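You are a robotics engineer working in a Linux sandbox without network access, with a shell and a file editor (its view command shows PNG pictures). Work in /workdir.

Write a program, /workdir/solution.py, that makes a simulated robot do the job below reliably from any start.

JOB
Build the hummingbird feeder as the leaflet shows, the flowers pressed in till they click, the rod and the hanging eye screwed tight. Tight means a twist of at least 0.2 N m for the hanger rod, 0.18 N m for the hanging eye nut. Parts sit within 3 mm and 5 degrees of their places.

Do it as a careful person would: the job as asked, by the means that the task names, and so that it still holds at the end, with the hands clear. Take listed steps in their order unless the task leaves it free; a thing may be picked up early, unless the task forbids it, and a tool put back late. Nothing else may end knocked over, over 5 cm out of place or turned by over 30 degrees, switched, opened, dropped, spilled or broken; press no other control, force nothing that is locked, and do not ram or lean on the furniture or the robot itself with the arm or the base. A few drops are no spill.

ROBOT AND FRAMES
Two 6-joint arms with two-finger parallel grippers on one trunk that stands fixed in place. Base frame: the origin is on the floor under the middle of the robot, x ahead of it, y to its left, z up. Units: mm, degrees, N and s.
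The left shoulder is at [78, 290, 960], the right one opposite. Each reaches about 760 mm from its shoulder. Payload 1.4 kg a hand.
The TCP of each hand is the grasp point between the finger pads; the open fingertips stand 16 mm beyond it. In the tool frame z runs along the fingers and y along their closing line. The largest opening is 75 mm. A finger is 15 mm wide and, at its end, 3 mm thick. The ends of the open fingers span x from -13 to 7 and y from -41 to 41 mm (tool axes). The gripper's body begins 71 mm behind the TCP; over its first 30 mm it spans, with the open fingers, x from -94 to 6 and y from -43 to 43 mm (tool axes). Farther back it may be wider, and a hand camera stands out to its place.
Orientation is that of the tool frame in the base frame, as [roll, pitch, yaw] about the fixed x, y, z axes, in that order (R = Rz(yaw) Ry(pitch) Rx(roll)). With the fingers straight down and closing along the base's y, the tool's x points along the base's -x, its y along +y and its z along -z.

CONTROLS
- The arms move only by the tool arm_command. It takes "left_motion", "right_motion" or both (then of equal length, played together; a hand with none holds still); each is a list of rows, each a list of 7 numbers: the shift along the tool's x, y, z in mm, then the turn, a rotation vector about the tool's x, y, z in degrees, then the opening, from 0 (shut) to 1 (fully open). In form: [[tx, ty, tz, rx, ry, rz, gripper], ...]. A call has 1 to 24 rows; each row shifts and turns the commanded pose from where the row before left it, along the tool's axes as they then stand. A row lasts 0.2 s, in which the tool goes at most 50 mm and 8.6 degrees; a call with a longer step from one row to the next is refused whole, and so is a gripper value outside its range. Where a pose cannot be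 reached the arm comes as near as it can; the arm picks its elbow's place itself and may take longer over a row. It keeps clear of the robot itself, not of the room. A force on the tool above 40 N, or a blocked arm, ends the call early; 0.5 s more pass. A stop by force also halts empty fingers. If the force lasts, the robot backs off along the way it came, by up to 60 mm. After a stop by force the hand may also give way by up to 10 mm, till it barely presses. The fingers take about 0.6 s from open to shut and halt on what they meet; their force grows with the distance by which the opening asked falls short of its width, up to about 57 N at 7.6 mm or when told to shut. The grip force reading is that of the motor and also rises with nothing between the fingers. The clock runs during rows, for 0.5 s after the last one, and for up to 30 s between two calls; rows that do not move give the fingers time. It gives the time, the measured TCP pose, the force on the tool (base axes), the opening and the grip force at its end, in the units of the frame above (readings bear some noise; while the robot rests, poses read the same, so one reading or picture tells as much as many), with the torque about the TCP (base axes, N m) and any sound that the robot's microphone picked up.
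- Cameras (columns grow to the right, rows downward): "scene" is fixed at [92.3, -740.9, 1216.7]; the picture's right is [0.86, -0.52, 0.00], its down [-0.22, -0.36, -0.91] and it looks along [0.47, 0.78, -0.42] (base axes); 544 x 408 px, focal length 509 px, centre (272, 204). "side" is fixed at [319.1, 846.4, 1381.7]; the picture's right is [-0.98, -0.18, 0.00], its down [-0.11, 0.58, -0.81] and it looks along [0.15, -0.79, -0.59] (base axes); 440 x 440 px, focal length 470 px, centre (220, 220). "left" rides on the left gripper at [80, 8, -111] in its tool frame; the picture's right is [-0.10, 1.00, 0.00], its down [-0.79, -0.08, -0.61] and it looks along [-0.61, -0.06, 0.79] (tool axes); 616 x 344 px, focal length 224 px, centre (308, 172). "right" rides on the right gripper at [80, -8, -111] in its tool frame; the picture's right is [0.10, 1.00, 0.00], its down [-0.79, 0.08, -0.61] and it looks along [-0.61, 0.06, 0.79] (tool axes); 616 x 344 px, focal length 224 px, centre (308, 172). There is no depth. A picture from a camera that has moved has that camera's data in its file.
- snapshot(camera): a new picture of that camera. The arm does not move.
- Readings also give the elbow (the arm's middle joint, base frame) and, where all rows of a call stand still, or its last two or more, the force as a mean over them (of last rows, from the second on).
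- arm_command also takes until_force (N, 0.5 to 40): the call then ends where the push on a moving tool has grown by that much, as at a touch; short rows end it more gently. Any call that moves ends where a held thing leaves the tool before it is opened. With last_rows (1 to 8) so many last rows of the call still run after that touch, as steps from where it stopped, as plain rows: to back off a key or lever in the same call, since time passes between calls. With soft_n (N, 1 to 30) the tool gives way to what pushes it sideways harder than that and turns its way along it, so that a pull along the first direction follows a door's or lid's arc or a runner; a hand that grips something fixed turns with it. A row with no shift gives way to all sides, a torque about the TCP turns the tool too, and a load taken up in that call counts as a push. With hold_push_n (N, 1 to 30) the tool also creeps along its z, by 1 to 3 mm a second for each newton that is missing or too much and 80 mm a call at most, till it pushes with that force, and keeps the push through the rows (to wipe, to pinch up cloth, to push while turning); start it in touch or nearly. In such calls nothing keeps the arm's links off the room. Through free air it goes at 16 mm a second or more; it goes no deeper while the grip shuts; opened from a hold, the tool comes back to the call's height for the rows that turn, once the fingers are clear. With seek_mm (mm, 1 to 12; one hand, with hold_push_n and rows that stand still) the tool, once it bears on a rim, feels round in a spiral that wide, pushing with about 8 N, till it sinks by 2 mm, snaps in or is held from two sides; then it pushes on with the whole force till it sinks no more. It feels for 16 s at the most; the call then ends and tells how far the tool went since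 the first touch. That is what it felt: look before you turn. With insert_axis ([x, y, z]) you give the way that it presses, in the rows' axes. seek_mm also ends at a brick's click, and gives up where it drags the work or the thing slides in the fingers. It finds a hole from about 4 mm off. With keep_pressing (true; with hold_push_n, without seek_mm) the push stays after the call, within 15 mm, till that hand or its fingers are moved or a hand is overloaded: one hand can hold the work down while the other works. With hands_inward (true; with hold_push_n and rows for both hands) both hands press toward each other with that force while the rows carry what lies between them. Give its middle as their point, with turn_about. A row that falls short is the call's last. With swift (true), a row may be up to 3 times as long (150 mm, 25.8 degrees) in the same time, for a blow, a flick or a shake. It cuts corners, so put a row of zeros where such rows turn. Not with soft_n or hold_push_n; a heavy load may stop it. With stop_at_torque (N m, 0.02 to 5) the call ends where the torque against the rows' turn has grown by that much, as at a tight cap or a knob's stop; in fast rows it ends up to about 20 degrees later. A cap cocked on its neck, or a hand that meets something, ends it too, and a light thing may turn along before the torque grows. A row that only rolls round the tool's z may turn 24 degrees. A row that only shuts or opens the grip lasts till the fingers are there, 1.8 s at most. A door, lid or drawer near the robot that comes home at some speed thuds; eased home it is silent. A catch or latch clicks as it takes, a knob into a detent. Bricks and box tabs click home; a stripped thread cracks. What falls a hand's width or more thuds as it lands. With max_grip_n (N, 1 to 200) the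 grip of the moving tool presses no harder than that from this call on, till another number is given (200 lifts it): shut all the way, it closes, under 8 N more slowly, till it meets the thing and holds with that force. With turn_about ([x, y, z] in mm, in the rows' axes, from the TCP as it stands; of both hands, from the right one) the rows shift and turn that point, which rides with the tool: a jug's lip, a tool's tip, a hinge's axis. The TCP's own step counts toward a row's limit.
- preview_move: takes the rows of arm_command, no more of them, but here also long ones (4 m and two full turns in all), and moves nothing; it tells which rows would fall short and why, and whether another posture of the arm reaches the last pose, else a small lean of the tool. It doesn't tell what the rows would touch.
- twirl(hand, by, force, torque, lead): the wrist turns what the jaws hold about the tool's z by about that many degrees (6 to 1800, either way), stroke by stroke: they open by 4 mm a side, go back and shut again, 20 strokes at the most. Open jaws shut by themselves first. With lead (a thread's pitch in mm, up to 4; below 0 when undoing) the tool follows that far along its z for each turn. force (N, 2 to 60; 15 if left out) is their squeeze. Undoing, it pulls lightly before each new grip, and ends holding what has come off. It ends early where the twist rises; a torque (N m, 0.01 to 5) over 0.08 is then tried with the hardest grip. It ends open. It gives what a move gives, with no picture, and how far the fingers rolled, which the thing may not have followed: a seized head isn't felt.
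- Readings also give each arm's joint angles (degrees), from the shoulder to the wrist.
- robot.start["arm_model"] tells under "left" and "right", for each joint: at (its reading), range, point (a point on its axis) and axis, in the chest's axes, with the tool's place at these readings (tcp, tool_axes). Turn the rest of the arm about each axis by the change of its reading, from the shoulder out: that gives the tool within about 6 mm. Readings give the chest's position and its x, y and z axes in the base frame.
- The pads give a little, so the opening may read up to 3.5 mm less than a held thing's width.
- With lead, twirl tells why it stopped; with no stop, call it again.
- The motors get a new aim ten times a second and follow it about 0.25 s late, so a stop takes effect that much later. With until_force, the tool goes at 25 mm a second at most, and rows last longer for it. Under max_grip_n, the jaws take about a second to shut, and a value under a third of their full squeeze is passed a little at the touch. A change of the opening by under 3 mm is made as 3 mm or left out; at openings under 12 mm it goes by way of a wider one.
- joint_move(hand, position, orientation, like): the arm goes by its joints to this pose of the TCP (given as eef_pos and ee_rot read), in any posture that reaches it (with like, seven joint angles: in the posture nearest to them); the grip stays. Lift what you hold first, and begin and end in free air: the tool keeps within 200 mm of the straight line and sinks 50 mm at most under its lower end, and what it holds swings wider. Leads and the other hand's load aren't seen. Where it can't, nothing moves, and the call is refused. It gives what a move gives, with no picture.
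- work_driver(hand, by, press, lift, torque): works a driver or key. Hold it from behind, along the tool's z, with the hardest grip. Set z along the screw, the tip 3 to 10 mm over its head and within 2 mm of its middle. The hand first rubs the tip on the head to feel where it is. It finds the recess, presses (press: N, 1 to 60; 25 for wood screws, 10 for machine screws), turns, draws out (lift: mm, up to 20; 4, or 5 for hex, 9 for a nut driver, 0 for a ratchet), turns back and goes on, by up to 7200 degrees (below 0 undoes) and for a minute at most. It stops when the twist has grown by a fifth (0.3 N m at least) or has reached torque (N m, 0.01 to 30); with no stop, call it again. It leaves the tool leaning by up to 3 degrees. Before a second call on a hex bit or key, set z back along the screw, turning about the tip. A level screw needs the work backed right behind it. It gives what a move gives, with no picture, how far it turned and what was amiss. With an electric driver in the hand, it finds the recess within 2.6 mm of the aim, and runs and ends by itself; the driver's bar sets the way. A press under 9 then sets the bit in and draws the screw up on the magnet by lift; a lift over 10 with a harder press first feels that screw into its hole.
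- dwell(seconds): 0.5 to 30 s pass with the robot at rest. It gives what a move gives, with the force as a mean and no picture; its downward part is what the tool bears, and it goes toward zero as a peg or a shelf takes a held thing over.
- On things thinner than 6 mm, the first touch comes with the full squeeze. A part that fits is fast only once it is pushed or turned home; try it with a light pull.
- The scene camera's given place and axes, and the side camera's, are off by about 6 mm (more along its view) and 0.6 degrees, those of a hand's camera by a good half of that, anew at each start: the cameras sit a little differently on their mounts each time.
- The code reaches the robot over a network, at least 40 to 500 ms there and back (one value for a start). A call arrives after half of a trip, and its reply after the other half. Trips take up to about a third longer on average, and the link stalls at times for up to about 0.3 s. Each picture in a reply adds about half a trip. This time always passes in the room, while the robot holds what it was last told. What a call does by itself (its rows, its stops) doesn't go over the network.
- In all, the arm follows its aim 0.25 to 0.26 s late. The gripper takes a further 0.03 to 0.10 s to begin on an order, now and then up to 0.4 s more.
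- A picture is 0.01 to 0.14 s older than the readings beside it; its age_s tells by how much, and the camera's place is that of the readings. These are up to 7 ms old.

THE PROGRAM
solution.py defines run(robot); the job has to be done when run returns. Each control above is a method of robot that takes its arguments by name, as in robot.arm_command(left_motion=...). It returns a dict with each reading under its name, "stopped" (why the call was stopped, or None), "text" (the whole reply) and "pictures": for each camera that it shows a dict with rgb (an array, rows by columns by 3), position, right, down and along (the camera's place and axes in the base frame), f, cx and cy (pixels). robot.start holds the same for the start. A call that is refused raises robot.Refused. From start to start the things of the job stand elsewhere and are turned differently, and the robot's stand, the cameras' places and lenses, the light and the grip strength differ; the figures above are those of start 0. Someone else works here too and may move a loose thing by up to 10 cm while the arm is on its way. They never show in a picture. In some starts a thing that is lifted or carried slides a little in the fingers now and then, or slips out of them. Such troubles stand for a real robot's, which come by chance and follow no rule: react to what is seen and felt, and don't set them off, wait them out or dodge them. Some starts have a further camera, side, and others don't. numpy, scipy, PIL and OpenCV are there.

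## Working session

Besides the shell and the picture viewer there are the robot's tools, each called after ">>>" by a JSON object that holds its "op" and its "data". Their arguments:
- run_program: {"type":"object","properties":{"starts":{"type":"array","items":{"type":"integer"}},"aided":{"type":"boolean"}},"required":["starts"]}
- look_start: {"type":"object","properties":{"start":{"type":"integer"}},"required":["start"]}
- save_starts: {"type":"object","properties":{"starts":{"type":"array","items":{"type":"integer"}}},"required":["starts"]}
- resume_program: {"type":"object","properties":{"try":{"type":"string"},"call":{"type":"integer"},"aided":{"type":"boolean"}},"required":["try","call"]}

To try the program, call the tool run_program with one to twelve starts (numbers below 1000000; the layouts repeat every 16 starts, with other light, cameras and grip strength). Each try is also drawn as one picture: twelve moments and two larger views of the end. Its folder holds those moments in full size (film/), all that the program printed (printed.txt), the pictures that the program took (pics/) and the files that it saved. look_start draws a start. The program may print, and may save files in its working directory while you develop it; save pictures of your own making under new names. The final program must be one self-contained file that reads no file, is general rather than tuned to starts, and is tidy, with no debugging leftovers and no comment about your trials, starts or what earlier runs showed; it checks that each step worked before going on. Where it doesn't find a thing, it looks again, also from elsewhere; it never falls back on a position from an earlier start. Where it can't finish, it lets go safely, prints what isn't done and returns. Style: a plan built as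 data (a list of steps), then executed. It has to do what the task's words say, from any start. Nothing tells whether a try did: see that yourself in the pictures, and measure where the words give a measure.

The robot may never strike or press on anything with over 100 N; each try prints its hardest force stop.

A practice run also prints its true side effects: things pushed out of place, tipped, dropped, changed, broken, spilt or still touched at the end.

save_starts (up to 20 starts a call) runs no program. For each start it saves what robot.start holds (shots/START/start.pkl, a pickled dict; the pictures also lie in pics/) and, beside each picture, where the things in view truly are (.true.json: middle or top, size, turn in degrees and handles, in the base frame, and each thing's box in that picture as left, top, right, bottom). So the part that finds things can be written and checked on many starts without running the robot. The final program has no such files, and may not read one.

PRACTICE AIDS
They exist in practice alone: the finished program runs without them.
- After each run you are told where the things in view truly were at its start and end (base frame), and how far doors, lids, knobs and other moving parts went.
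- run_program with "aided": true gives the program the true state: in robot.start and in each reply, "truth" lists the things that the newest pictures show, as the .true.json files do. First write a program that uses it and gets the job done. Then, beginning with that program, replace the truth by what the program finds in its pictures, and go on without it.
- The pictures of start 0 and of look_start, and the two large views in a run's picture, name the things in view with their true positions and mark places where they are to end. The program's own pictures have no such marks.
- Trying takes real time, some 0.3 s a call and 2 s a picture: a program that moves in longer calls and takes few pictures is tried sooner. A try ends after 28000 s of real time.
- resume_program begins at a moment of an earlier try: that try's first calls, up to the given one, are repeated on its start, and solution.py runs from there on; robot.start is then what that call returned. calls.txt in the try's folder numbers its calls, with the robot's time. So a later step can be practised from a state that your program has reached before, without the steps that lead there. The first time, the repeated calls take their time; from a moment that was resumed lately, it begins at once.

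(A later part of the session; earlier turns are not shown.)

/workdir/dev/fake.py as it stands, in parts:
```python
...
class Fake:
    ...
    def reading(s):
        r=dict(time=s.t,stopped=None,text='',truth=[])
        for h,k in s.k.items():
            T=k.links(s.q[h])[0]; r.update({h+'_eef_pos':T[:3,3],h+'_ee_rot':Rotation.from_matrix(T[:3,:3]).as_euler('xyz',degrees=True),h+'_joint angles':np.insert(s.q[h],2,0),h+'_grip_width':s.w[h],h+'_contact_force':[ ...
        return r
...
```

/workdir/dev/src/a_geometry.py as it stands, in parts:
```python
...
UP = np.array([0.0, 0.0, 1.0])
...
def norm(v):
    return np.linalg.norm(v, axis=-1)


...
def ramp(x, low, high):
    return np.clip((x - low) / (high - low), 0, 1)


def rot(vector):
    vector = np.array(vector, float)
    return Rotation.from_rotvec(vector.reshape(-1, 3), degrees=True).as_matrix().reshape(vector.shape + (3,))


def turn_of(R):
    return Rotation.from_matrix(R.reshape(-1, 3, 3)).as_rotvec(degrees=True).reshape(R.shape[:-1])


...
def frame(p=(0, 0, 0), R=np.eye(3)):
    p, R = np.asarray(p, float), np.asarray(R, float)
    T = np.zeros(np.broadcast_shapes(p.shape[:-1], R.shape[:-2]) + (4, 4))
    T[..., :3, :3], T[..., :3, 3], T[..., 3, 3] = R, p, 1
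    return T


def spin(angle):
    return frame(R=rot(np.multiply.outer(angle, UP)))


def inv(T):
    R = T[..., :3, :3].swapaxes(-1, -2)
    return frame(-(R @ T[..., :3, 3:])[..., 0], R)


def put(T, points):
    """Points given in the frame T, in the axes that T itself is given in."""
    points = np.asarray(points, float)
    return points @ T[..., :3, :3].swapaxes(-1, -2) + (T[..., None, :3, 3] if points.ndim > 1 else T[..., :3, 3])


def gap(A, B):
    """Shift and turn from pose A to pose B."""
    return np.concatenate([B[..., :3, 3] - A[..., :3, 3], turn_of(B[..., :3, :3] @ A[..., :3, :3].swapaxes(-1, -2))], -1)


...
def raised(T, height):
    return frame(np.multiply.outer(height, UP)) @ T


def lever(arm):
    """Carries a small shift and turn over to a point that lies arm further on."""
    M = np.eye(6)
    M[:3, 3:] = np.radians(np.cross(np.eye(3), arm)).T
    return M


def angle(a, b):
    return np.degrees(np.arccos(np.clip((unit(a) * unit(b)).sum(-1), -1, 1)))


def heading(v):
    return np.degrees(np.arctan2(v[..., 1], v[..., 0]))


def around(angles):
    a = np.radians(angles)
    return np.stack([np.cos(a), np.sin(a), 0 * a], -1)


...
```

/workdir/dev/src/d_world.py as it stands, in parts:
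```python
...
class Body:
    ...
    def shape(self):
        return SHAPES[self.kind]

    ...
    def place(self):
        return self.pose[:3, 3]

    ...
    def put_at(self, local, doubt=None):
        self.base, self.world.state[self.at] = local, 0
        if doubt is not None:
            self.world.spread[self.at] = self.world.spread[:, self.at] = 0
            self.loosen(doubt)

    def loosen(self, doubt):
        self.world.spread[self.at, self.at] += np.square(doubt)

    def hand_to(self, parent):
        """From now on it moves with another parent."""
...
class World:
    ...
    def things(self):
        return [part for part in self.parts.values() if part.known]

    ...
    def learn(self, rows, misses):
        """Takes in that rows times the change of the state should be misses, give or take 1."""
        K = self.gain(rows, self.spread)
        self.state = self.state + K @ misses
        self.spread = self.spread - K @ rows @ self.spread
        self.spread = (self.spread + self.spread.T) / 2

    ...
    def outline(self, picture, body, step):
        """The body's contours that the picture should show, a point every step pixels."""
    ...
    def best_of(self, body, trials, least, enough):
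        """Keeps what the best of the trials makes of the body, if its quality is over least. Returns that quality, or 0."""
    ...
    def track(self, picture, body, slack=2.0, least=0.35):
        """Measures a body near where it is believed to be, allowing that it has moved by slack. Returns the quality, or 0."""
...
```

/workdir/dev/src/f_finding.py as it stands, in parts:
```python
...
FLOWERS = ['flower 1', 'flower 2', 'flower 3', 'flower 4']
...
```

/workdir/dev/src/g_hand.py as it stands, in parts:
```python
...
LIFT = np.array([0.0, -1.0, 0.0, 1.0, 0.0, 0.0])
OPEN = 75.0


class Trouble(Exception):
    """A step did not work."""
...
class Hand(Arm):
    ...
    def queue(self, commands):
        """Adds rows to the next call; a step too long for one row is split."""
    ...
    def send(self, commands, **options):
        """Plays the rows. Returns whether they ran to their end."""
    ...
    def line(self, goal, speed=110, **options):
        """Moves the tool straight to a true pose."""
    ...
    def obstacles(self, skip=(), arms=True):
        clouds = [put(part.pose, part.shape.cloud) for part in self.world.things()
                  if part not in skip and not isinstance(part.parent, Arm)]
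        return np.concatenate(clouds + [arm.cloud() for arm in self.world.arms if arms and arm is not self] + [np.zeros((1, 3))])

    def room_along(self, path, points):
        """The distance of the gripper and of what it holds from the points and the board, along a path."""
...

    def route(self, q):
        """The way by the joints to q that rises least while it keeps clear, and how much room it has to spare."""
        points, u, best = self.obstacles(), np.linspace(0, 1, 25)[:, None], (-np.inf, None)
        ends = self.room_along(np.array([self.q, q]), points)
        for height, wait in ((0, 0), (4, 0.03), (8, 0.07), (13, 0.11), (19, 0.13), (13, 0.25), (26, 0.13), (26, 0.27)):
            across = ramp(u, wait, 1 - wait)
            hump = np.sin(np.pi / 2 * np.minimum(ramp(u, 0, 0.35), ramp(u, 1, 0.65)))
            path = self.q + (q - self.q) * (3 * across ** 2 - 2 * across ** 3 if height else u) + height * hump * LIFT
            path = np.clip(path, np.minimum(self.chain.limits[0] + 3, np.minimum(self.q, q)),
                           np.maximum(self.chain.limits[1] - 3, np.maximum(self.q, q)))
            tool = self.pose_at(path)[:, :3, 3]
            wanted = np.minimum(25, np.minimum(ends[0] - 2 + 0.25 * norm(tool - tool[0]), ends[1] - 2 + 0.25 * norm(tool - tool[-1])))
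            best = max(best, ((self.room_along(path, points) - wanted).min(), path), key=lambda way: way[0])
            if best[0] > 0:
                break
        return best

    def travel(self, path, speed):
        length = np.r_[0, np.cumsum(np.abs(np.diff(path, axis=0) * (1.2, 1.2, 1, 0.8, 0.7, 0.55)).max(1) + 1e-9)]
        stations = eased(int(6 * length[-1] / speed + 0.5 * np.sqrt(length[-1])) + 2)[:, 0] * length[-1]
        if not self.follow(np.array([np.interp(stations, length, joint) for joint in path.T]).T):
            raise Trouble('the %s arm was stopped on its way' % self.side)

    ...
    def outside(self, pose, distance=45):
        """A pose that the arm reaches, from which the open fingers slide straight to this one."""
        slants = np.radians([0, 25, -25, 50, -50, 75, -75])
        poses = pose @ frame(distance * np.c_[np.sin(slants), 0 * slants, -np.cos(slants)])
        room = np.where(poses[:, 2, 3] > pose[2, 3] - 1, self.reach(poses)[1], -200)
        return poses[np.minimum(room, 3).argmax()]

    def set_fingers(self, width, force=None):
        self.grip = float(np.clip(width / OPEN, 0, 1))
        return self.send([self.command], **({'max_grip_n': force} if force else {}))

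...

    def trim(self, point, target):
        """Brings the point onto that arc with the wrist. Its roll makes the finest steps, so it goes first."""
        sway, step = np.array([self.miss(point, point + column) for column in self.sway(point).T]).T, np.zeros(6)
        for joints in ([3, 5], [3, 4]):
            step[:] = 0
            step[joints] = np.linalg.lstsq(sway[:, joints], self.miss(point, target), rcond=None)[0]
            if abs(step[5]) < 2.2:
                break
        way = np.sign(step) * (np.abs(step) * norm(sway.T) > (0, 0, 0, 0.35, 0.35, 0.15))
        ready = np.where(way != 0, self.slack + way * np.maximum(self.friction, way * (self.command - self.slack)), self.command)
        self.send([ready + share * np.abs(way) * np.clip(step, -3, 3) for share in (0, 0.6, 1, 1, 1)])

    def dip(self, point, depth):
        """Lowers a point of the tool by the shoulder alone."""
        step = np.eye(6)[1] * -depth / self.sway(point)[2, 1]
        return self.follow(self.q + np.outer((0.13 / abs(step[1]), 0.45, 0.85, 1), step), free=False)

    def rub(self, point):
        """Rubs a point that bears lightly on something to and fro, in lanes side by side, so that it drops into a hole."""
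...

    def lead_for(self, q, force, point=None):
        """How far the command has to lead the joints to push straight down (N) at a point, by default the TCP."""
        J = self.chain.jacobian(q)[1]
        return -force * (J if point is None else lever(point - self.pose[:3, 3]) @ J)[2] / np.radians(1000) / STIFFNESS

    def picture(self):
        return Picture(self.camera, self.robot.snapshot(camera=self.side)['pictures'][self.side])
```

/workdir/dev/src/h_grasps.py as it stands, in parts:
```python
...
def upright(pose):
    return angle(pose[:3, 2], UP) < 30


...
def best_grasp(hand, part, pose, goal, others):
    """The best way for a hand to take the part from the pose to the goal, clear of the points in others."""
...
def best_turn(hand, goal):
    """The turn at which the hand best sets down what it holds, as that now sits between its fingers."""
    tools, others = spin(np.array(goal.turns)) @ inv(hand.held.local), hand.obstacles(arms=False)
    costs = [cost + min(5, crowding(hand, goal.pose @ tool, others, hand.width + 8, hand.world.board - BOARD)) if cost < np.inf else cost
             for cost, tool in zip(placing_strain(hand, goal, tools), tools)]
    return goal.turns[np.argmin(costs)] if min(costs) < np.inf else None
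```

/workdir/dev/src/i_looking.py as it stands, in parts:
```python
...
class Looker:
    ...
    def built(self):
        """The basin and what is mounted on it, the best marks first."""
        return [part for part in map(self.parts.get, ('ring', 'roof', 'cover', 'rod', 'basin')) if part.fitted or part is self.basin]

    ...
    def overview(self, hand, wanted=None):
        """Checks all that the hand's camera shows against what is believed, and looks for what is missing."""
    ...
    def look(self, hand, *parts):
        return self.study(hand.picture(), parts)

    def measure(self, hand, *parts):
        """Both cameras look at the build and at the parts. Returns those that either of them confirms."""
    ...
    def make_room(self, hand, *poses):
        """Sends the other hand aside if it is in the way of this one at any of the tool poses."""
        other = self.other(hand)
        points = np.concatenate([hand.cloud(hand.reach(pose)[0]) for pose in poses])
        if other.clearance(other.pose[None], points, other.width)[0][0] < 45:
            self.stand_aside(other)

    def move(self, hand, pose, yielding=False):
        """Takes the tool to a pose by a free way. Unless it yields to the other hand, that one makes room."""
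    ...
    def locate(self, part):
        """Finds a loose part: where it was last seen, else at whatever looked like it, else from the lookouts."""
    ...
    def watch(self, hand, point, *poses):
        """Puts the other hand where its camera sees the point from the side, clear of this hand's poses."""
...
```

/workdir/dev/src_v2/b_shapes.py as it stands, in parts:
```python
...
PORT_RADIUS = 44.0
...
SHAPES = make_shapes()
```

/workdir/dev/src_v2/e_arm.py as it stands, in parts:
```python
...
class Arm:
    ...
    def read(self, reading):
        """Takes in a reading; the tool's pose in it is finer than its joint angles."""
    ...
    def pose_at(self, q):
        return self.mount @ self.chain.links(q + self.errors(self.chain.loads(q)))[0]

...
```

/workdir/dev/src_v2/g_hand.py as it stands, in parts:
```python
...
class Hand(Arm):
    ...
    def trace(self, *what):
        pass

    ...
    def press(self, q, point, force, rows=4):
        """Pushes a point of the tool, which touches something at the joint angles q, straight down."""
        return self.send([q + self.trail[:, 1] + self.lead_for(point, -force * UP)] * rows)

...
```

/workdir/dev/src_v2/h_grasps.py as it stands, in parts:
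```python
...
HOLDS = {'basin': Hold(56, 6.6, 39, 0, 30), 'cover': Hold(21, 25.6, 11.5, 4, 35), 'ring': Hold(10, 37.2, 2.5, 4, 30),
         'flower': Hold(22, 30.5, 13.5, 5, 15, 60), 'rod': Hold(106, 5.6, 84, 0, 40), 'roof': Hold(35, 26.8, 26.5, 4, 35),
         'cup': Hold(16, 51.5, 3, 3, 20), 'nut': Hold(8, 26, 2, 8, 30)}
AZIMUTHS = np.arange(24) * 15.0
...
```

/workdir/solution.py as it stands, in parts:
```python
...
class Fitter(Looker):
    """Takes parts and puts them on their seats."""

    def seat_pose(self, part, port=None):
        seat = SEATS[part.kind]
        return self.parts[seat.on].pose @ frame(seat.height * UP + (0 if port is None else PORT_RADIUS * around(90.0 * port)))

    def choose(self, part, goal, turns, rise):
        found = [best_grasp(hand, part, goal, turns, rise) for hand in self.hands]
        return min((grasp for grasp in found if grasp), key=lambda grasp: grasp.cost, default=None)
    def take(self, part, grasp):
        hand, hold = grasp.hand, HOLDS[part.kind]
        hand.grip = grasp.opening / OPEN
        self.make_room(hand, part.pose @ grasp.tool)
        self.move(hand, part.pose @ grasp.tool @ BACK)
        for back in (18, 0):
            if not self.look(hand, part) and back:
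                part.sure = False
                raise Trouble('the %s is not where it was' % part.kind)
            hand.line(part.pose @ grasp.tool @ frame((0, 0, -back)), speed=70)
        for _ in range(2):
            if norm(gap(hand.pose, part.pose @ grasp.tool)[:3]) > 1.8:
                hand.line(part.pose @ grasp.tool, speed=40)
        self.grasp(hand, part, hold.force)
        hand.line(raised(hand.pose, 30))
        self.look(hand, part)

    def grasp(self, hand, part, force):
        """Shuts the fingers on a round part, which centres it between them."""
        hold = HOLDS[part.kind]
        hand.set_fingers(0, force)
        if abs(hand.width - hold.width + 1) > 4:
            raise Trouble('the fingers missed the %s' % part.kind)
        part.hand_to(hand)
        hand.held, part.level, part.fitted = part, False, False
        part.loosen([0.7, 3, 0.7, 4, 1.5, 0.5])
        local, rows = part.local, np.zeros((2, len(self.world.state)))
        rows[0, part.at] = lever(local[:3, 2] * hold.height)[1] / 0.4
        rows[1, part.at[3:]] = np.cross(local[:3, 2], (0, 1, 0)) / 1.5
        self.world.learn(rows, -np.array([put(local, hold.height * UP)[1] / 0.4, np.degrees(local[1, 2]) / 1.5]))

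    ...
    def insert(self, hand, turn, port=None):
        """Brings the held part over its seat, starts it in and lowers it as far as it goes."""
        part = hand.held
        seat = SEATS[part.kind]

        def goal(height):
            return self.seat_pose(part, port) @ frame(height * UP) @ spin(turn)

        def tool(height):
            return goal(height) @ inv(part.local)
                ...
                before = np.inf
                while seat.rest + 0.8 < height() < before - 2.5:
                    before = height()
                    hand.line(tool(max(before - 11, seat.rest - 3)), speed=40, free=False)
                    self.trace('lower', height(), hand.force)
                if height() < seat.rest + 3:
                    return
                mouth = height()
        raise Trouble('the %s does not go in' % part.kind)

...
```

```bash
cd /workdir/dev; grep -n "def press" -A12 src_v2/g_hand.py; grep -h -B1 -A3 "snap\|press" ../runs/014_start{1,3,4,6,7,14}/log.txt | grep "press\|STOP\|SOUND" | cut -c1-220 | head -40
```

```text
218:    def press(self, q, point, force, rows=4):
219-        """Pushes a point of the tool, which touches something at the joint angles q, straight down."""
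220-        return self.send([q + self.trail[:, 1] + self.lead_for(point, -force * UP)] * rows)
221-
222-    def seek(self, width, force):
223-        """Lets the robot feel round for a hole below what the hand holds."""
224-        self.send([self.command], hold_push_n=force, seek_mm=width, insert_axis=(-self.pose[2, :3]).tolist())
225-
226-    def picture(self):
227-        return Picture(self.camera, self.robot.snapshot(camera=self.side)['pictures'][self.side])
[74 114] press 12 -0.6 lag [-0.0, 2.7, 1.6, -1.2, -0.0, 0.0] F [-0.2  0.4  7.5] T [-0.06, -0.1, 0.0] None
[75 115] press 22 -1.5 lag [-0.0, 5.0, 2.8, -2.3, -0.1, 0.1] F [ 0.   0.3 18.6] T [-0.05, -0.17, 0.04] None
[76 117] SOUND heard: snap
[76 117] press 30 -3.5 lag [-0.0, 6.8, 3.4, -3.1, -0.1, 0.1] F [-0.2  0.5 26.2] T [-0.24, -0.34, 0.0] snap
[95 186] press 12 10.5 lag [-0.1, 3.5, 1.6, -1.7, 0.4, -0.3] F [-0.4 -2.  19.6] T [0.18, -0.14, -0.04] None
[96 188] press 22 7.1 lag [-0.1, 6.3, 2.4, -2.8, 0.8, -0.4] F [-1.3 -1.6 27.3] T [0.19, -0.26, -0.04] None
[97 189] press 30 1.8 lag [-0.2, 7.9, 3.4, -4.2, 1.1, -0.5] F [-3.2 -1.  31.7] T [0.18, -0.31, -0.03] None
[98 191] STOPPED stopped in row 3 (left hand): the arm was blocked (hand on something outside); the commanded pose is now the measured one
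[98 191] press 36 12.9 lag [0.0, 0.0, 0.0, -0.0, 0.0, 0.0] F [-4.2 -0.6 35.1] T [0.09, -0.13, 0.0] None
[102 196] SOUND heard: thud
[79 132] press 12 0.7 lag [0.0, 3.4, 1.7, -2.0, 0.4, -0.1] F [-1.3  1.   9.7] T [-0.02, -0.07, -0.03] None
[80 133] press 22 -0.7 lag [-0.0, 6.1, 3.0, -3.6, 0.7, -0.2] F [ 1.1 -0.1 21.5] T [-0.04, -0.05, -0.01] None
[81 135] press 30 -2.7 lag [-0.1, 8.5, 3.5, -4.7, 0.9, -0.3] F [ 0.7  0.  28.4] T [-0.05, -0.02, 0.03] None
[82 136] press 36 -7.3 lag [-0.2, 9.5, 4.4, -6.0, 1.1, -0.4] F [-0.   0.6 31.9] T [-0.06, -0.06, 0.02] None
[87 131] press 12 -13.6 lag [-0.0, 4.1, 1.0, 1.6, -0.1, 0.0] F [-0.2  0.9  8.3] T [-0.11, 0.04, -0.01] None
[88 133] press 22 -16.1 lag [-0.0, 7.4, 2.8, 2.0, 0.5, 0.0] F [-1.5  1.3 17.6] T [-0.16, 0.1, -0.03] None
[89 134] press 30 -20.7 lag [-0.0, 10.0, 3.7, 2.5, 1.8, -0.3] F [-1.   0.8 25.4] T [-0.13, 0.05, -0.02] None
[90 135] STOPPED stopped in row 4 (left hand): the arm was blocked (hand on something outside); the commanded pose is now the measured one
[90 135] press 36 -16.5 lag [0.0, -0.0, 0.0, 0.0, -0.0, 0.0] F [-1.6  1.6 29.3] T [-0.09, 0.01, 0.02] None
```

```bash
cd /workdir/runs; for s in 1 3 4 6 7 14; do echo "== $s"; sed -n '/^.*flower 1/,/CHECKPOINT flower/p' 014_start$s/log.txt | cut -c1-200 | head -24; done
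```

```text
== 1
[43 72] flower 1 left cost 1.0 pitch 8
[53 87] took 29.2 13.8 [ 1.5  0.  26.9]
[60 95]     aim 11.2 [1.0, 1.4, -0.3] tilt 0.8 ['co', 'co']
[61 98]     approach [0.0, 0.5, 0.0] -1.1 [-0.9, 2.5, -1.0, 1.3, 0.2, 1.7]
[62 100]     approach [0.2, 0.5, -0.1] 1.3 [0.3, -1.8, -0.5, 0.2, 1.9, -1.2]
[63 102]     approach [0.7, -0.3, -0.3] -0.3 [-0.1, 0.9, -0.7, -1.0, -1.0, -0.9]
[65 102]     aim 4.3 [0.9, -0.0, -0.4] tilt 0.2 ['co', 'co']
[66 104]     approach [-0.6, -0.4, 0.2] 0.6 [0.4, -1.3, 0.3, 0.8, -0.4, 1.7]
[67 106]     approach [0.4, 0.9, -0.1] -0.6 [-0.8, -0.4, 2.3, -3.1, 1.6, 0.6]
[68 108]     approach [-0.1, 1.1, 0.2] -0.8 [-1.0, -0.0, 2.3, -1.5, 0.5, -2.5]
[70 108]     aim 4.7 [-0.2, 0.3, 0.1] tilt 0.2 ['co', 'co']
[72 110]     dipped -6.4 [-1.0, -0.5, 3.5] flower [-39, 21, 44] yaw 18 tilt 1
[73 112] grip 28.9
[74 114] press 12 -0.6 lag [-0.0, 2.7, 1.6, -1.2, -0.0, 0.0] F [-0.2  0.4  7.5] T [-0.06, -0.1, 0.0] None
[75 115] press 22 -1.5 lag [-0.0, 5.0, 2.8, -2.3, -0.1, 0.1] F [ 0.   0.3 18.6] T [-0.05, -0.17, 0.04] None
[76 117] SOUND heard: snap
[76 117] press 30 -3.5 lag [-0.0, 6.8, 3.4, -3.1, -0.1, 0.1] F [-0.2  0.5 26.2] T [-0.24, -0.34, 0.0] snap
[78 118] lowered [-42.0, 24.7, 29.5, 1.7, -14.6] basin [435, 225, 778] yaw -90 tilt 0 | flower [-39, 21, 41] yaw 18 tilt 0
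[83 122] released ['cofl', 'cofl'] [-38.8, 22.3, 31.0, 0.5, -15.5] basin [435, 225, 778] yaw -90 tilt 0 | flower [-39, 21, 42] yaw 18 tilt 0
[83 122] CHECKPOINT flower
== 3
[57 114] flower 1 left cost 0.7 pitch 0
[66 129] took 29.1 9.5 [-0.5  0.6 29.8]
[73 138]     aim 16.1 [4.2, 1.1, -1.3] tilt 2.3 ['fl', 'ba']
[74 141]     approach [6.6, -5.1, -3.4] -9.7 [2.0, 8.5, 5.7, -24.4, 1.2, -0.4]
[75 143]     approach [6.3, -4.0, -3.1] -9.2 [1.0, 8.6, 4.5, -21.6, 1.7, 1.6]
[76 145]     approach [4.6, -1.7, -2.0] -8.2 [-1.4, 10.3, 0.4, -11.7, -1.0, -2.6]
[78 145]     aim 11.8 [4.8, -1.6, -2.1] tilt 0.3 ['', '']
[79 148]     approach [4.5, -1.2, -1.9] -6.9 [-1.5, 9.0, -0.0, -10.6, 0.1, -0.8]
[80 151]     approach [4.4, -0.7, -1.8] -6.6 [-1.5, 8.5, 0.2, -9.9, 1.1, -0.8]
[81 153]     approach [3.8, 0.2, -1.4] -5.3 [-1.9, 7.3, -0.8, -6.8, 2.0, 0.1]
[83 153]     aim 9.2 [3.9, 0.2, -1.4] tilt 0.2 ['', '']
[84 156]     approach [-2.4, 7.7, 2.5] 2.3 [1.1, -1.5, -2.0, 16.1, 18.0, -1.4]
[85 158]     approach [-2.7, 6.9, 2.5] 2.3 [-1.8, -1.7, -1.2, 15.1, 8.9, -3.9]
[86 160]     approach [-3.0, 6.5, 2.5] 2.4 [-2.4, -1.9, -1.1, 15.1, 6.7, -1.7]
[88 160]     aim 4.6 [-0.9, 2.7, 0.9] tilt 1.0 ['', 'fl']
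[90 163]     dipped 5.9 [-0.6, -2.7, 12.0] flower [-43, 10, 64] yaw -108 tilt 39
[92 180]     sought 6.1 [-2.0, -0.7, 7.5] ['time: 180.5', 'left_eef_pos: [430.3, 65.9, 816.9]'] basin [479, 67, 778] yaw -180 tilt 0 | flower [-43, 10, 64] yaw -107 tilt 41
[93 183]     lower 11.3 [-3.9, 0.1, 13.1]
[94 184] grip 26.2
[95 186] press 12 10.5 lag [-0.1, 3.5, 1.6, -1.7, 0.4, -0.3] F [-0.4 -2.  19.6] T [0.18, -0.14, -0.04] None
[96 188] press 22 7.1 lag [-0.1, 6.3, 2.4, -2.8, 0.8, -0.4] F [-1.3 -1.6 27.3] T [0.19, -0.26, -0.04] None
[97 189] press 30 1.8 lag [-0.2, 7.9, 3.4, -4.2, 1.1, -0.5] F [-3.2 -1.  31.7] T [0.18, -0.31, -0.03] None
[98 191] STOPPED stopped in row 3 (left hand): the arm was blocked (hand on something outside); the commanded pose is now the measured one
[98 191] press 36 12.9 lag [0.0, 0.0, 0.0, -0.0, 0.0, 0.0] F [-4.2 -0.6 35.1] T [0.09, -0.13, 0.0] None
== 4
== 6
== 7
[52 87] flower 1 left cost 0.8 pitch 0
[60 101] took 29.0 12.3 [ 0.6  0.8 29.5]
[67 110]     aim 8.8 [4.9, -1.3, -2.2] tilt 0.4 ['co', 'co']
[68 113]     approach [-1.7, 0.4, 0.7] -1.1 [0.7, -2.0, 6.5, -2.0, 0.2, 0.3]
[69 115]     approach [-0.2, -0.4, -0.0] -1.0 [1.2, 1.3, -0.0, -0.1, 0.8, -2.0]
[70 117]     approach [0.3, -1.0, -0.3] 1.6 [1.1, 1.9, -7.4, 5.1, 1.1, 4.0]
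[72 117]     aim 3.2 [-0.0, -0.1, -0.0] tilt 0.8 ['co', 'co']
[74 120]     dipped 1.5 [0.0, 0.5, 5.2] flower [-29, 30, 50] yaw 62 tilt 7
[75 126] STOPPED stopped in row 1 (left hand): it sank and bears again, or is held from two sides; the commanded pose is now the measured one
[76 126]     sought -4.8 [0.0, 0.6, 6.8] ['time: 126.5', 'left_eef_pos: [433.4, 106.7, 806.2]'] basin [477, 73, 778] yaw -89 tilt 0 | flower [-36, 33, 45] yaw 62 tilt 33
[77 129]     lower 1.6 [-5.0, 2.8, 3.5]
[78 130] grip 29.0
[79 132] press 12 0.7 lag [0.0, 3.4, 1.7, -2.0, 0.4, -0.1] F [-1.3  1.   9.7] T [-0.02, -0.07, -0.03] None
[80 133] press 22 -0.7 lag [-0.0, 6.1, 3.0, -3.6, 0.7, -0.2] F [ 1.1 -0.1 21.5] T [-0.04, -0.05, -0.01] None
[81 135] press 30 -2.7 lag [-0.1, 8.5, 3.5, -4.7, 0.9, -0.3] F [ 0.7  0.  28.4] T [-0.05, -0.02, 0.03] None
[82 136] press 36 -7.3 lag [-0.2, 9.5, 4.4, -6.0, 1.1, -0.4] F [-0.   0.6 31.9] T [-0.06, -0.06, 0.02] None
[84 138] lowered [-37.4, 35.0, 32.1, 1.1, -29.4] basin [480, 71, 778] yaw -89 tilt 0 | flower [-35, 33, 45] yaw 62 tilt 33
[89 142] released ['cofl', 'co'] [-32.5, 31.6, 29.5, 7.8, -34.6] basin [480, 71, 778] yaw -89 tilt 0 | flower [-34, 32, 46] yaw 56 tilt 25
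[89 142] CHECKPOINT flower
== 14
[56 94] flower 1 left cost 1.4 pitch 15
[65 106] took 29.0 11.9 [ 2.4 -0.1 31.9]
[72 115]     aim 14.5 [1.3, -2.9, -1.0] tilt 0.8 ['', '']
[73 117]     approach [-1.1, 0.0, 0.3] -0.3 [1.7, 1.4, -2.5, 3.9, 2.3, -0.1]
[74 119]     approach [-0.9, -0.9, 0.0] 1.5 [0.9, 2.4, -8.2, 6.3, -0.8, 2.5]
[75 120]     approach [0.5, -0.6, -0.3] -2.0 [-0.4, 2.6, -0.6, -1.4, -1.5, 0.4]
[77 120]     aim 6.2 [0.6, -0.5, -0.3] tilt 0.3 ['', 'ba']
[78 122]     approach [1.4, 0.6, -0.2] 0.9 [-0.8, -0.9, 0.1, -1.7, 1.4, -2.8]
[79 124]     approach [0.5, 0.1, -0.1] 1.4 [-0.6, 2.7, -8.6, 5.5, -0.6, -0.7]
[80 126]     approach [0.1, 0.3, 0.1] -1.5 [-0.2, 1.1, 1.1, -0.5, 0.3, 0.0]
[82 126]     aim 5.4 [0.1, 0.3, 0.0] tilt 0.4 ['', 'ba']
[84 128]     dipped -2.6 [-2.5, 2.8, 0.8] flower [-18, -40, 46] yaw -177 tilt 1
[85 129]     lower -5.4 [4.6, -3.6, -0.2]
[86 130] grip 29.0
[87 131] press 12 -13.6 lag [-0.0, 4.1, 1.0, 1.6, -0.1, 0.0] F [-0.2  0.9  8.3] T [-0.11, 0.04, -0.01] None
[88 133] press 22 -16.1 lag [-0.0, 7.4, 2.8, 2.0, 0.5, 0.0] F [-1.5  1.3 17.6] T [-0.16, 0.1, -0.03] None
[89 134] press 30 -20.7 lag [-0.0, 10.0, 3.7, 2.5, 1.8, -0.3] F [-1.   0.8 25.4] T [-0.13, 0.05, -0.02] None
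[90 135] STOPPED stopped in row 4 (left hand): the arm was blocked (hand on something outside); the commanded pose is now the measured one
[90 135] press 36 -16.5 lag [0.0, -0.0, 0.0, 0.0, -0.0, 0.0] F [-1.6  1.6 29.3] T [-0.09, 0.01, 0.02] None
[92 137] lowered [-27.0, -35.0, 18.9, 1.5, -29.7] basin [463, -14, 778] yaw -73 tilt 0 | flower [-20, -40, 29] yaw -176 tilt 2
[97 140] released ['', ''] [-22.0, -38.1, 31.0, 0.0, -30.0] basin [460, -17, 778] yaw -74 tilt 0 | flower [-19, -37, 16] yaw -177 tilt 0
[97 140] CHECKPOINT flower
```

```bash
cd /workdir/dev; python3 - <<'E'
p='/workdir/dev/src/g_hand.py'; s=open(p).read()
old=s[s.index("    def route(self, q):"):s.index("    def travel(")]
new='''    def route(self, q, start=None):
        """The way by the joints to q that rises least while it keeps clear, and how much room it has to spare."""
        start = self.q if start is None else start
        points, u, best = self.obstacles(), np.linspace(0, 1, 25)[:, None], (-np.inf, None)
        ends = self.room_along(np.array([start, q]), points)
        for height, wait in ((0, 0), (4, 0.03), (8, 0.07), (13, 0.11), (19, 0.13), (13, 0.25), (26, 0.13), (26, 0.27)):
            across = ramp(u, wait, 1 - wait)
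            hump = np.sin(np.pi / 2 * np.minimum(ramp(u, 0, 0.35), ramp(u, 1, 0.65)))
            path = start + (q - start) * (3 * across ** 2 - 2 * across ** 3 if height else u) + height * hump * LIFT
            path = np.clip(path, np.minimum(self.chain.limits[0] + 3, np.minimum(start, q)),
                           np.maximum(self.chain.limits[1] - 3, np.maximum(start, q)))
            tool = self.pose_at(path)[:, :3, 3]
            wanted = np.minimum(25, np.minimum(ends[0] - 2 + 0.25 * norm(tool - tool[0]), ends[1] - 2 + 0.25 * norm(tool - tool[-1])))
            best = max(best, ((self.room_along(path, points) - wanted).min(), path), key=lambda way: way[0])
            if best[0] > 0:
                break
        return best

    def detour(self, q):
        """The best way to q by a place higher up, or nearer to the trunk, than its two ends."""
        ways = []
        for end in (q, self.q):
            for via in (end + 14 * LIFT, end + 28 * LIFT, np.r_[end[0], TUCKED, end[3:]]):
                via = np.clip(via, self.chain.limits[0] + 3, self.chain.limits[1] - 3)
                if self.room_along(via[None], self.obstacles())[0] > 15:
                    legs = self.route(via), self.route(q, via)
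                    ways.append((min(spare for spare, _ in legs), np.vstack([path for _, path in legs])))
                    if ways[-1][0] > 0:
                        return ways[-1]
        return max(ways, key=lambda way: way[0], default=(-np.inf, None))

'''
s=s.replace(old,new).replace("OPEN = 75.0\n","TUCKED = np.array([0.0, 80.0])\nOPEN = 75.0\n")
old=s[s.index("    def lead_for("):s.index("    def picture(")]
new=old+'''    def press(self, point, forces, until):
        """Pushes a point of the tool straight down with one force after another, until it has done its work."""
        slack, rest, before = self.slack, self.command, 0.0
        leads = self.lead_for(self.q, 1.0, point)
        for force in forces:
            if until() or not self.send(slack + np.outer(np.linspace(before, force, 4)[[1, 2, 3, 3]], leads)):
                break
            before = force
            self.trace('press', force, self.reading[self.side + '_contact_force'], self.pose[2, 3], self.sounds)
        self.send(np.linspace(self.command, rest, 4)[1:])
        return until()

'''
s=s.replace(old,new)
old=s[s.index("    def trim("):s.index("    def dip(")]
new='''    def trim(self, point, target):
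        """Brings the point onto that arc with the wrist, whose roll makes the finest steps. The shoulder keeps the height."""
        whole, step = self.sway(point), np.zeros(6)
        sway = np.array([self.miss(point, point + column) for column in whole.T]).T
        for joints in ([3, 5], [3, 4]):
            step[:] = 0
            step[joints] = np.clip(np.linalg.lstsq(sway[:, joints], self.miss(point, target), rcond=None)[0], -3, 3)
            if abs(step[5]) < 2.2:
                break
        step[1] = -(whole @ step)[2] / whole[2, 1]
        way = np.sign(step) * (np.abs(step) * norm(whole.T) > (0, 2.0, 0, 0.35, 0.35, 0.15))
        ready = np.where(way != 0, self.slack + way * np.maximum(self.friction, way * (self.command - self.slack)), self.command)
        before = self.q
        self.send([ready + share * np.abs(way) * step for share in (0, 0.6, 1, 1, 1)])
        self.trace('trim', np.round(step * np.abs(way), 2).tolist(), np.round(self.q - before, 2).tolist(), quiet=True)

'''
s=s.replace(old,new)
open(p,'w').write(s)
E
cat > src/j_fitting.py <<'E'


# ---------------------------------------------------------------- fitting parts

# What a part sits on and how high in that one's frame; how far above that it meets its hole or pin, with which
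# height of its own; from how high it comes; how well it must be aimed; the turns it may have; and where it comes
# to rest before it is pressed or screwed on.
Seat = namedtuple('Seat', 'on height mouth aim clear tolerance turns rest', defaults=[AZIMUTHS, 0.0])
SEATS = {'cover': Seat('basin', 29.0, 34.0, 5.0, 55, 0.8), 'ring': Seat('cover', 9.0, 18.8, 0.0, 45, 1.2, AZIMUTHS[::6]),
         'flower': Seat('cover', 2.0, 7.0, 0.0, 30, 0.5, rest=1.0), 'rod': Seat('basin', 56.8, 11.2, 0.0, 30, 0.5, rest=8.8),
         'roof': Seat('rod', 57.0, 59.0, 22.5, 100, 0.9), 'cup': Seat('rod', 100.2, 38.3, 0.0, 56, 0.6),
         'nut': Seat('rod', 127.9, 10.6, 0.0, 28, 0.6, rest=8.2)}
THREADED = ('rod', 'nut')
PECKS = 0.9 * np.r_[np.zeros((2, 3)), around([0, 180, 90, 270])]
AWKWARD = 12.0


class Mount:
    """A part on its way onto its seat. Heights count from where it is to end."""

    def __init__(self, part, port=None):
        self.part, self.port, self.seat, self.turn = part, port, SEATS[part.kind], 0.0
        self.offset = self.seat.height * UP + (0 if port is None else PORT_RADIUS * around(90.0 * port))

    def pose(self, height=0.0):
        return self.part.world.parts[self.seat.on].pose @ frame(self.offset + height * UP) @ spin(self.turn)

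    def goal(self):
        return Goal(self.pose() @ spin(-self.turn), self.seat.turns, self.seat.clear, 60 * (self.part.kind in THREADED))

    def tool(self, height):
        return self.pose(height) @ inv(self.part.local)

    @property
    def point(self):
        return put(self.part.pose, self.seat.aim * UP)

    @property
    def mouth(self):
        return put(self.pose(self.seat.mouth), self.seat.aim * UP)

    @property
    def height(self):
        return put(inv(self.pose()), self.point)[2] - self.seat.aim

    @property
    def aside(self):
        return norm(put(inv(self.pose()), self.point)[:2])

    @property
    def tilt(self):
        return angle(self.part.pose[:3, 2], self.pose()[:3, 2])

    def seated(self):
        askew = len(self.seat.turns) < len(AZIMUTHS) and abs(turn_of(self.pose()[:3, :3].T @ self.part.pose[:3, :3])[2]) > 4
        return self.aside < 2.5 and self.tilt < 4 and self.height < self.seat.rest + 2.5 and not askew


class Fitter(Looker):
    """Takes parts and puts them on their seats."""

    def __init__(self, robot):
        super().__init__(robot)
        self.homes, self.free_ports = {}, [0, 1, 2, 3]

    def choose(self, part, pose, goal, extra=np.zeros((0, 3))):
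        """The best grasp of either hand that takes the part from the pose to the goal."""
        others = np.r_[self.left.obstacles(skip=[part], arms=False), extra]
        found = [best_grasp(hand, part, pose, goal, others) for hand in self.hands]
        return min((grasp for grasp in found if grasp), key=lambda grasp: grasp.cost, default=None)

    def spots(self, part):
        """Places known to be level and free: where this part and the mounted ones first stood."""
        others = self.left.obstacles(skip=[part], arms=False)
        others = others[others[:, 2] < self.world.board + 70, :2]
        size = max(part.shape.radius, part.shape.size * (not upright(part.pose) and part.kind == 'nut'))
        for other, home in self.homes.items():
            spare = other.shape.radius - size - 5
            if other is part or other.fitted and spare > 0:
                for spot in [home, *(home + spare * around([0, 90, 180, 270]) if spare > 20 else ())]:
                    if norm(others - spot[:2]).min() > size + 5:
                        yield spot

    def rests(self, part, spot):
        """The ways to set the part down at a spot. The nut can only be laid down as it lay."""
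        if part.kind != 'nut' or upright(part.pose):
            return [Goal(frame(spot), AZIMUTHS, 30)]
        lying = frame(spot + 13 * UP) @ frame(R=rot((90, 0, 0))) @ frame(-HOLDS['nut'].height * UP)
        lying = lying @ spin(heading(part.pose[2, :3]) * -1 + 90)
        return [Goal(frame(spot) @ spin(turn) @ frame(-spot) @ lying, [0.0], 30) for turn in np.arange(0, 360, 30.0)]

    def relay(self, part, goal, limit=np.inf, extra=np.zeros((0, 3))):
        """Moves the part to a spot from which it goes to the goal at a cost under the limit. Returns whether there was one."""
        best = None
        for spot in sorted(self.spots(part), key=lambda spot: sum(norm(spot - hand.chain.points[0]) ** 2 for hand in self.hands)):
            for rest in self.rests(part, spot):
                second = self.choose(part, rest.pose, goal, extra)
                first = second and second.cost < limit and self.choose(part, part.pose, rest)
                if first and (best is None or second.cost + first.cost / 2 < best[0]):
                    best = second.cost + first.cost / 2, first, rest
        self.trace('relay', part.kind, limit, best and (best[0], best[1].cost, best[1].hand.side, best[2].pose[:3, 3]))
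        if best:
            self.take(part, best[1])
            self.set_down(best[1].hand, best[2])
        return best is not None

    def fetch(self, part, mounts):
        """Takes the part with the grasp that best suits one of the mounts. Returns the hand and that mount."""
        for direct in (False, True):
            self.locate(part)
            options = [(grasp, mount) for mount in mounts for grasp in [self.choose(part, part.pose, mount.goal())] if grasp]
            grasp, mount = min(options, key=lambda option: option[0].cost, default=(None, mounts[0]))
            self.trace('fetch', part.kind, part.place, grasp and (grasp.hand.side, round(grasp.cost, 1), round(angle(grasp.tool[:3, 2], -UP))))
            if direct or grasp and grasp.cost < AWKWARD or not self.relay(part, mount.goal(), grasp.cost - 3 if grasp else np.inf):
                break
        if grasp is None:
            raise Trouble('no hand gets the %s to its seat' % part.kind)
        self.take(part, grasp)
        return grasp.hand, mount

    def take(self, part, grasp):
        hand, planned = grasp.hand, part.pose
        if part not in self.homes and part.parent is None and (part.shape.radius > 50 or part.level):
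            self.homes[part] = np.append(part.place[:2], put(planned, part.shape.cloud)[:, 2].min())
        hand.grip = grasp.opening / OPEN
        self.make_room(hand, planned @ grasp.tool)
        self.move(hand, hand.outside(planned @ grasp.tool, 50))
        self.overview(hand, part)
        if not part.sure or norm(part.place - planned[:3, 3]) > 15 or angle(part.pose[:3, 2], planned[:3, 2]) > 15:
            raise Trouble('the %s is not where it was' % part.kind)
        tool = inv(part.pose) @ frame(part.place - planned[:3, 3]) @ planned @ grasp.tool
        if part.kind == 'flower' and upright(part.pose):
            tool = spin(60 * np.round(heading(tool[:3, 1] @ rot(heading(grasp.tool[:3, 1]) * UP)) / 60)) @ grasp.tool
        hand.line(hand.outside(part.pose @ tool, 18), speed=70)
        if not self.look(hand, part) and self.world.outline(hand.picture(), part, 8)[1] > 0.6:
            raise Trouble('the %s is not where it was' % part.kind)
        self.close_in(hand, part.pose @ tool)
        self.grasp(hand, part)
        hand.line(raised(hand.pose, 30))
        self.look(hand, part)
        self.trace('took', part.kind, hand.width, gap(inv(tool), part.local))

    def close_in(self, hand, pose, tolerance=1.8):
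        for speed in (70, 40, 40):
            if norm(gap(hand.pose, pose)[:3]) > tolerance:
                hand.line(pose, speed=speed)

    def pinch(self, hand, hold):
        hand.set_fingers(0, hold.force)
        return abs(hand.width - hold.width + 1) < 4

    def grasp(self, hand, part):
        """Shuts the fingers on a round part, which centres it between them."""
        hold, opening = HOLDS[part.kind], hand.width
        if not self.pinch(hand, hold):
            self.trace('missed', hand.width)
            hand.set_fingers(opening)
            raise Trouble('the fingers missed the %s' % part.kind)
        part.hand_to(hand)
        hand.held, hand.held_width, hand.sounds, part.level, part.fitted = part, hand.width, '', False, False
        part.loosen([0.7, 3, 0.7, 4, 1.5, 0.5])
        local, rows = part.local, np.zeros((2, len(self.world.state)))
        rows[0, part.at] = lever(local[:3, 2] * hold.height)[1] / 0.4
        rows[1, part.at[3:]] = np.cross(local[:3, 2], (0, 1, 0)) / 1.5
        self.world.learn(rows, -np.array([put(local, hold.height * UP)[1] / 0.4, np.degrees(local[1, 2]) / 1.5]))

    def let_go(self, hand, parent):
        """Eases off, opens the fingers and draws them away."""
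        part, hand.held = hand.held, None
        part.hand_to(parent)
        part.loosen([1.5, 1.5, 2, 1.5, 1.5, 1.5])
        hand.queue([hand.slack] * 2)
        hand.set_fingers(hand.width + 14)
        hand.line(hand.outside(hand.pose))

    def set_down(self, hand, goal):
        part, turn = hand.held, best_turn(hand, goal)
        if turn is None:
            raise Trouble('the %s cannot be set down there' % part.kind)
        pose = goal.pose @ spin(turn)
        self.move(hand, raised(pose, 25) @ inv(part.local))
        self.look(hand, part, *self.built()[:1])
        hand.line(raised(pose, 7) @ inv(part.local), speed=50)
        hand.dip(part.place, part.place[2] - pose[2, 3] + 3)
        self.let_go(hand, None)

    def aim(self, hand, mount, offset):
        """Brings the held part to where the shoulder alone can dip it into its hole, or onto its pin."""
        seat, far = mount.seat, True
        for last in [False] * 5 + [True]:
            if far:
                hand.line(frame(hand.sway(mount.point)[:, 1] / hand.sway(mount.point)[2, 1] * 5.5 + offset) @ mount.tool(seat.mouth), speed=50)
            seen = self.measure(hand, mount.part)
            miss, above = norm(hand.miss(mount.point, mount.mouth + offset)), mount.height - seat.mouth
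            self.trace('aim', above, hand.miss(mount.point, mount.mouth + offset), 'tilt', mount.tilt, ''.join(part.kind[:2] for part in seen))
            far = miss > 5 or not 1.0 < above < 11 or mount.tilt > 5
            if last or not far and miss < seat.tolerance:
                return
            if not far:
                hand.trim(mount.point, mount.mouth + offset)

    def enter(self, hand, mount, offset):
        """Tries once to start the held part in. Returns whether it is in."""
        seat = mount.seat
        depth = min(3.0, (seat.mouth - seat.rest) * 0.6)
        self.aim(hand, mount, offset)
        hand.dip(mount.point, mount.height - seat.mouth + 5.5)
        for last in (False, True):
            self.measure(hand, mount.part)
            self.trace('dipped', mount.height - seat.mouth, 'aside', mount.aside, 'tilt', mount.tilt, true=mount.part.kind)
            if mount.height < seat.mouth - depth or last or angle(hand.pose[:3, 2], -UP) > 35:
                return mount.height < seat.mouth - depth and mount.aside < 3
            hand.rub(mount.point)

    def insert(self, hand, mount):
        """Brings the held part over its seat, starts it in and lowers it as far as it goes."""
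        seat, mount.turn = mount.seat, best_turn(hand, mount.goal())
        if mount.turn is None:
            mount.turn = 0.0
            raise Trouble('the %s sits badly in the fingers' % mount.part.kind)
        self.watch(hand, mount.mouth, mount.tool(seat.clear), *(mount.pose() @ spin(-turn) @ inv(mount.part.local)
                                                               for turn in ((0, 50, 100) if mount.part.kind in THREADED else (0,))))
        self.move(hand, mount.tool(seat.clear))
        self.measure(hand, mount.part)
        if norm(gap(hand.pose, mount.tool(seat.clear))[:2]) > 12:
            self.move(hand, mount.tool(seat.clear))
        if not any(self.enter(hand, mount, offset) for offset in PECKS):
            raise Trouble('the %s does not go in' % mount.part.kind)
        before = np.inf
        while seat.rest + 1.5 < mount.height < before - 2.5:
            before = mount.height
            hand.line(mount.tool(max(before - 16, seat.rest - 3)), speed=40, free=False)
            self.trace('lower', mount.height, mount.aside)

    def release(self, hand, mount):
        """Lets go of the part and checks that it sits on its seat."""
        part, seat = mount.part, mount.seat
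        self.let_go(hand, self.basin)
        resting = inv(self.basin.pose) @ mount.pose(seat.rest) @ spin(heading(inv(mount.pose())[:3, :3] @ part.pose[:3, 0]))
        self.measure(hand)
        pictures, left_at = [eye.picture() for eye in self.hands], part.local

        def trial(local):
            part.put_at(local, [1.2, 1.2, 3, 2, 2, 3])
            return max([self.world.track(picture, part, 1.0) for picture in pictures])
        quality = self.world.best_of(part, (partial(trial, local) for local in (resting, left_at)), 0.4, 0.7)
        self.trace('released', quality, mount.height, mount.aside, mount.tilt, mount.seated(), true=part.kind)
        if not quality:
            part.hand_to(None)
        if not quality or not mount.seated():
            raise Trouble('the %s is not on its seat' % part.kind)
        rows, doubt = np.eye(len(self.world.state))[part.at[[0, 1, 3, 4]]], np.array([0.4, 0.4, 0.4, 0.4])
        self.world.learn(rows / doubt[:, None], gap(part.local, resting)[[0, 1, 3, 4]] / doubt)
        part.fitted = True

    def fit(self, name):
        """Sets a part on its seat."""
        hand, mount = self.fetch(self.parts[name], [Mount(self.parts[name])])
        self.insert(hand, mount)
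        if mount.height > mount.seat.mouth - 8:
            raise Trouble('the %s jams' % name)
        self.release(hand, mount)

    def click_in(self):
        """Presses one more flower into a port until it clicks. The far ones go first, while there is most room."""
        flower = max((self.parts[name] for name in FLOWERS if not self.parts[name].fitted),
                     key=lambda part: (part.parent is self.basin, part.known, min(norm(part.place - hand.chain.points[0]) for hand in self.hands)))
        hand, mount = self.fetch(flower, [Mount(flower, port) for port in self.free_ports])
        self.insert(hand, mount)
        if not hand.press(mount.point, (14, 25, 31, 36, 40), lambda: 'snap' in hand.sounds):
            raise Trouble('the flower does not click')
        self.release(hand, mount)
        self.free_ports.remove(mount.port)

    def clear_space(self):
        """Moves those parts away that no hand could take once the wide ring and roof are on."""
        wide = np.concatenate([put(self.basin.pose, SHAPES[kind].cloud + height * UP) for kind, height in (('ring', 38), ('rod', 57), ('roof', 114))])
        for part in self.world.things():
            extra = wide if part.kind in ('cup', 'nut') else wide[:len(SHAPES['ring'].cloud)]
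            if part.parent is None and part.shape.radius < 30 and norm(part.place - self.basin.place) < 220:
                anywhere = Goal(raised(part.pose, 60), [0.0], 0)
                now, later = self.choose(part, part.pose, anywhere), self.choose(part, part.pose, anywhere, extra)
                self.trace('space', part.kind, now and now.cost, later and later.cost)
                if now and (later is None or later.cost > now.cost + 5):
                    self.locate(part)
                    self.relay(part, Goal(raised(self.basin.pose, 100), AZIMUTHS, 30))
E
```

```text
(no output)
```

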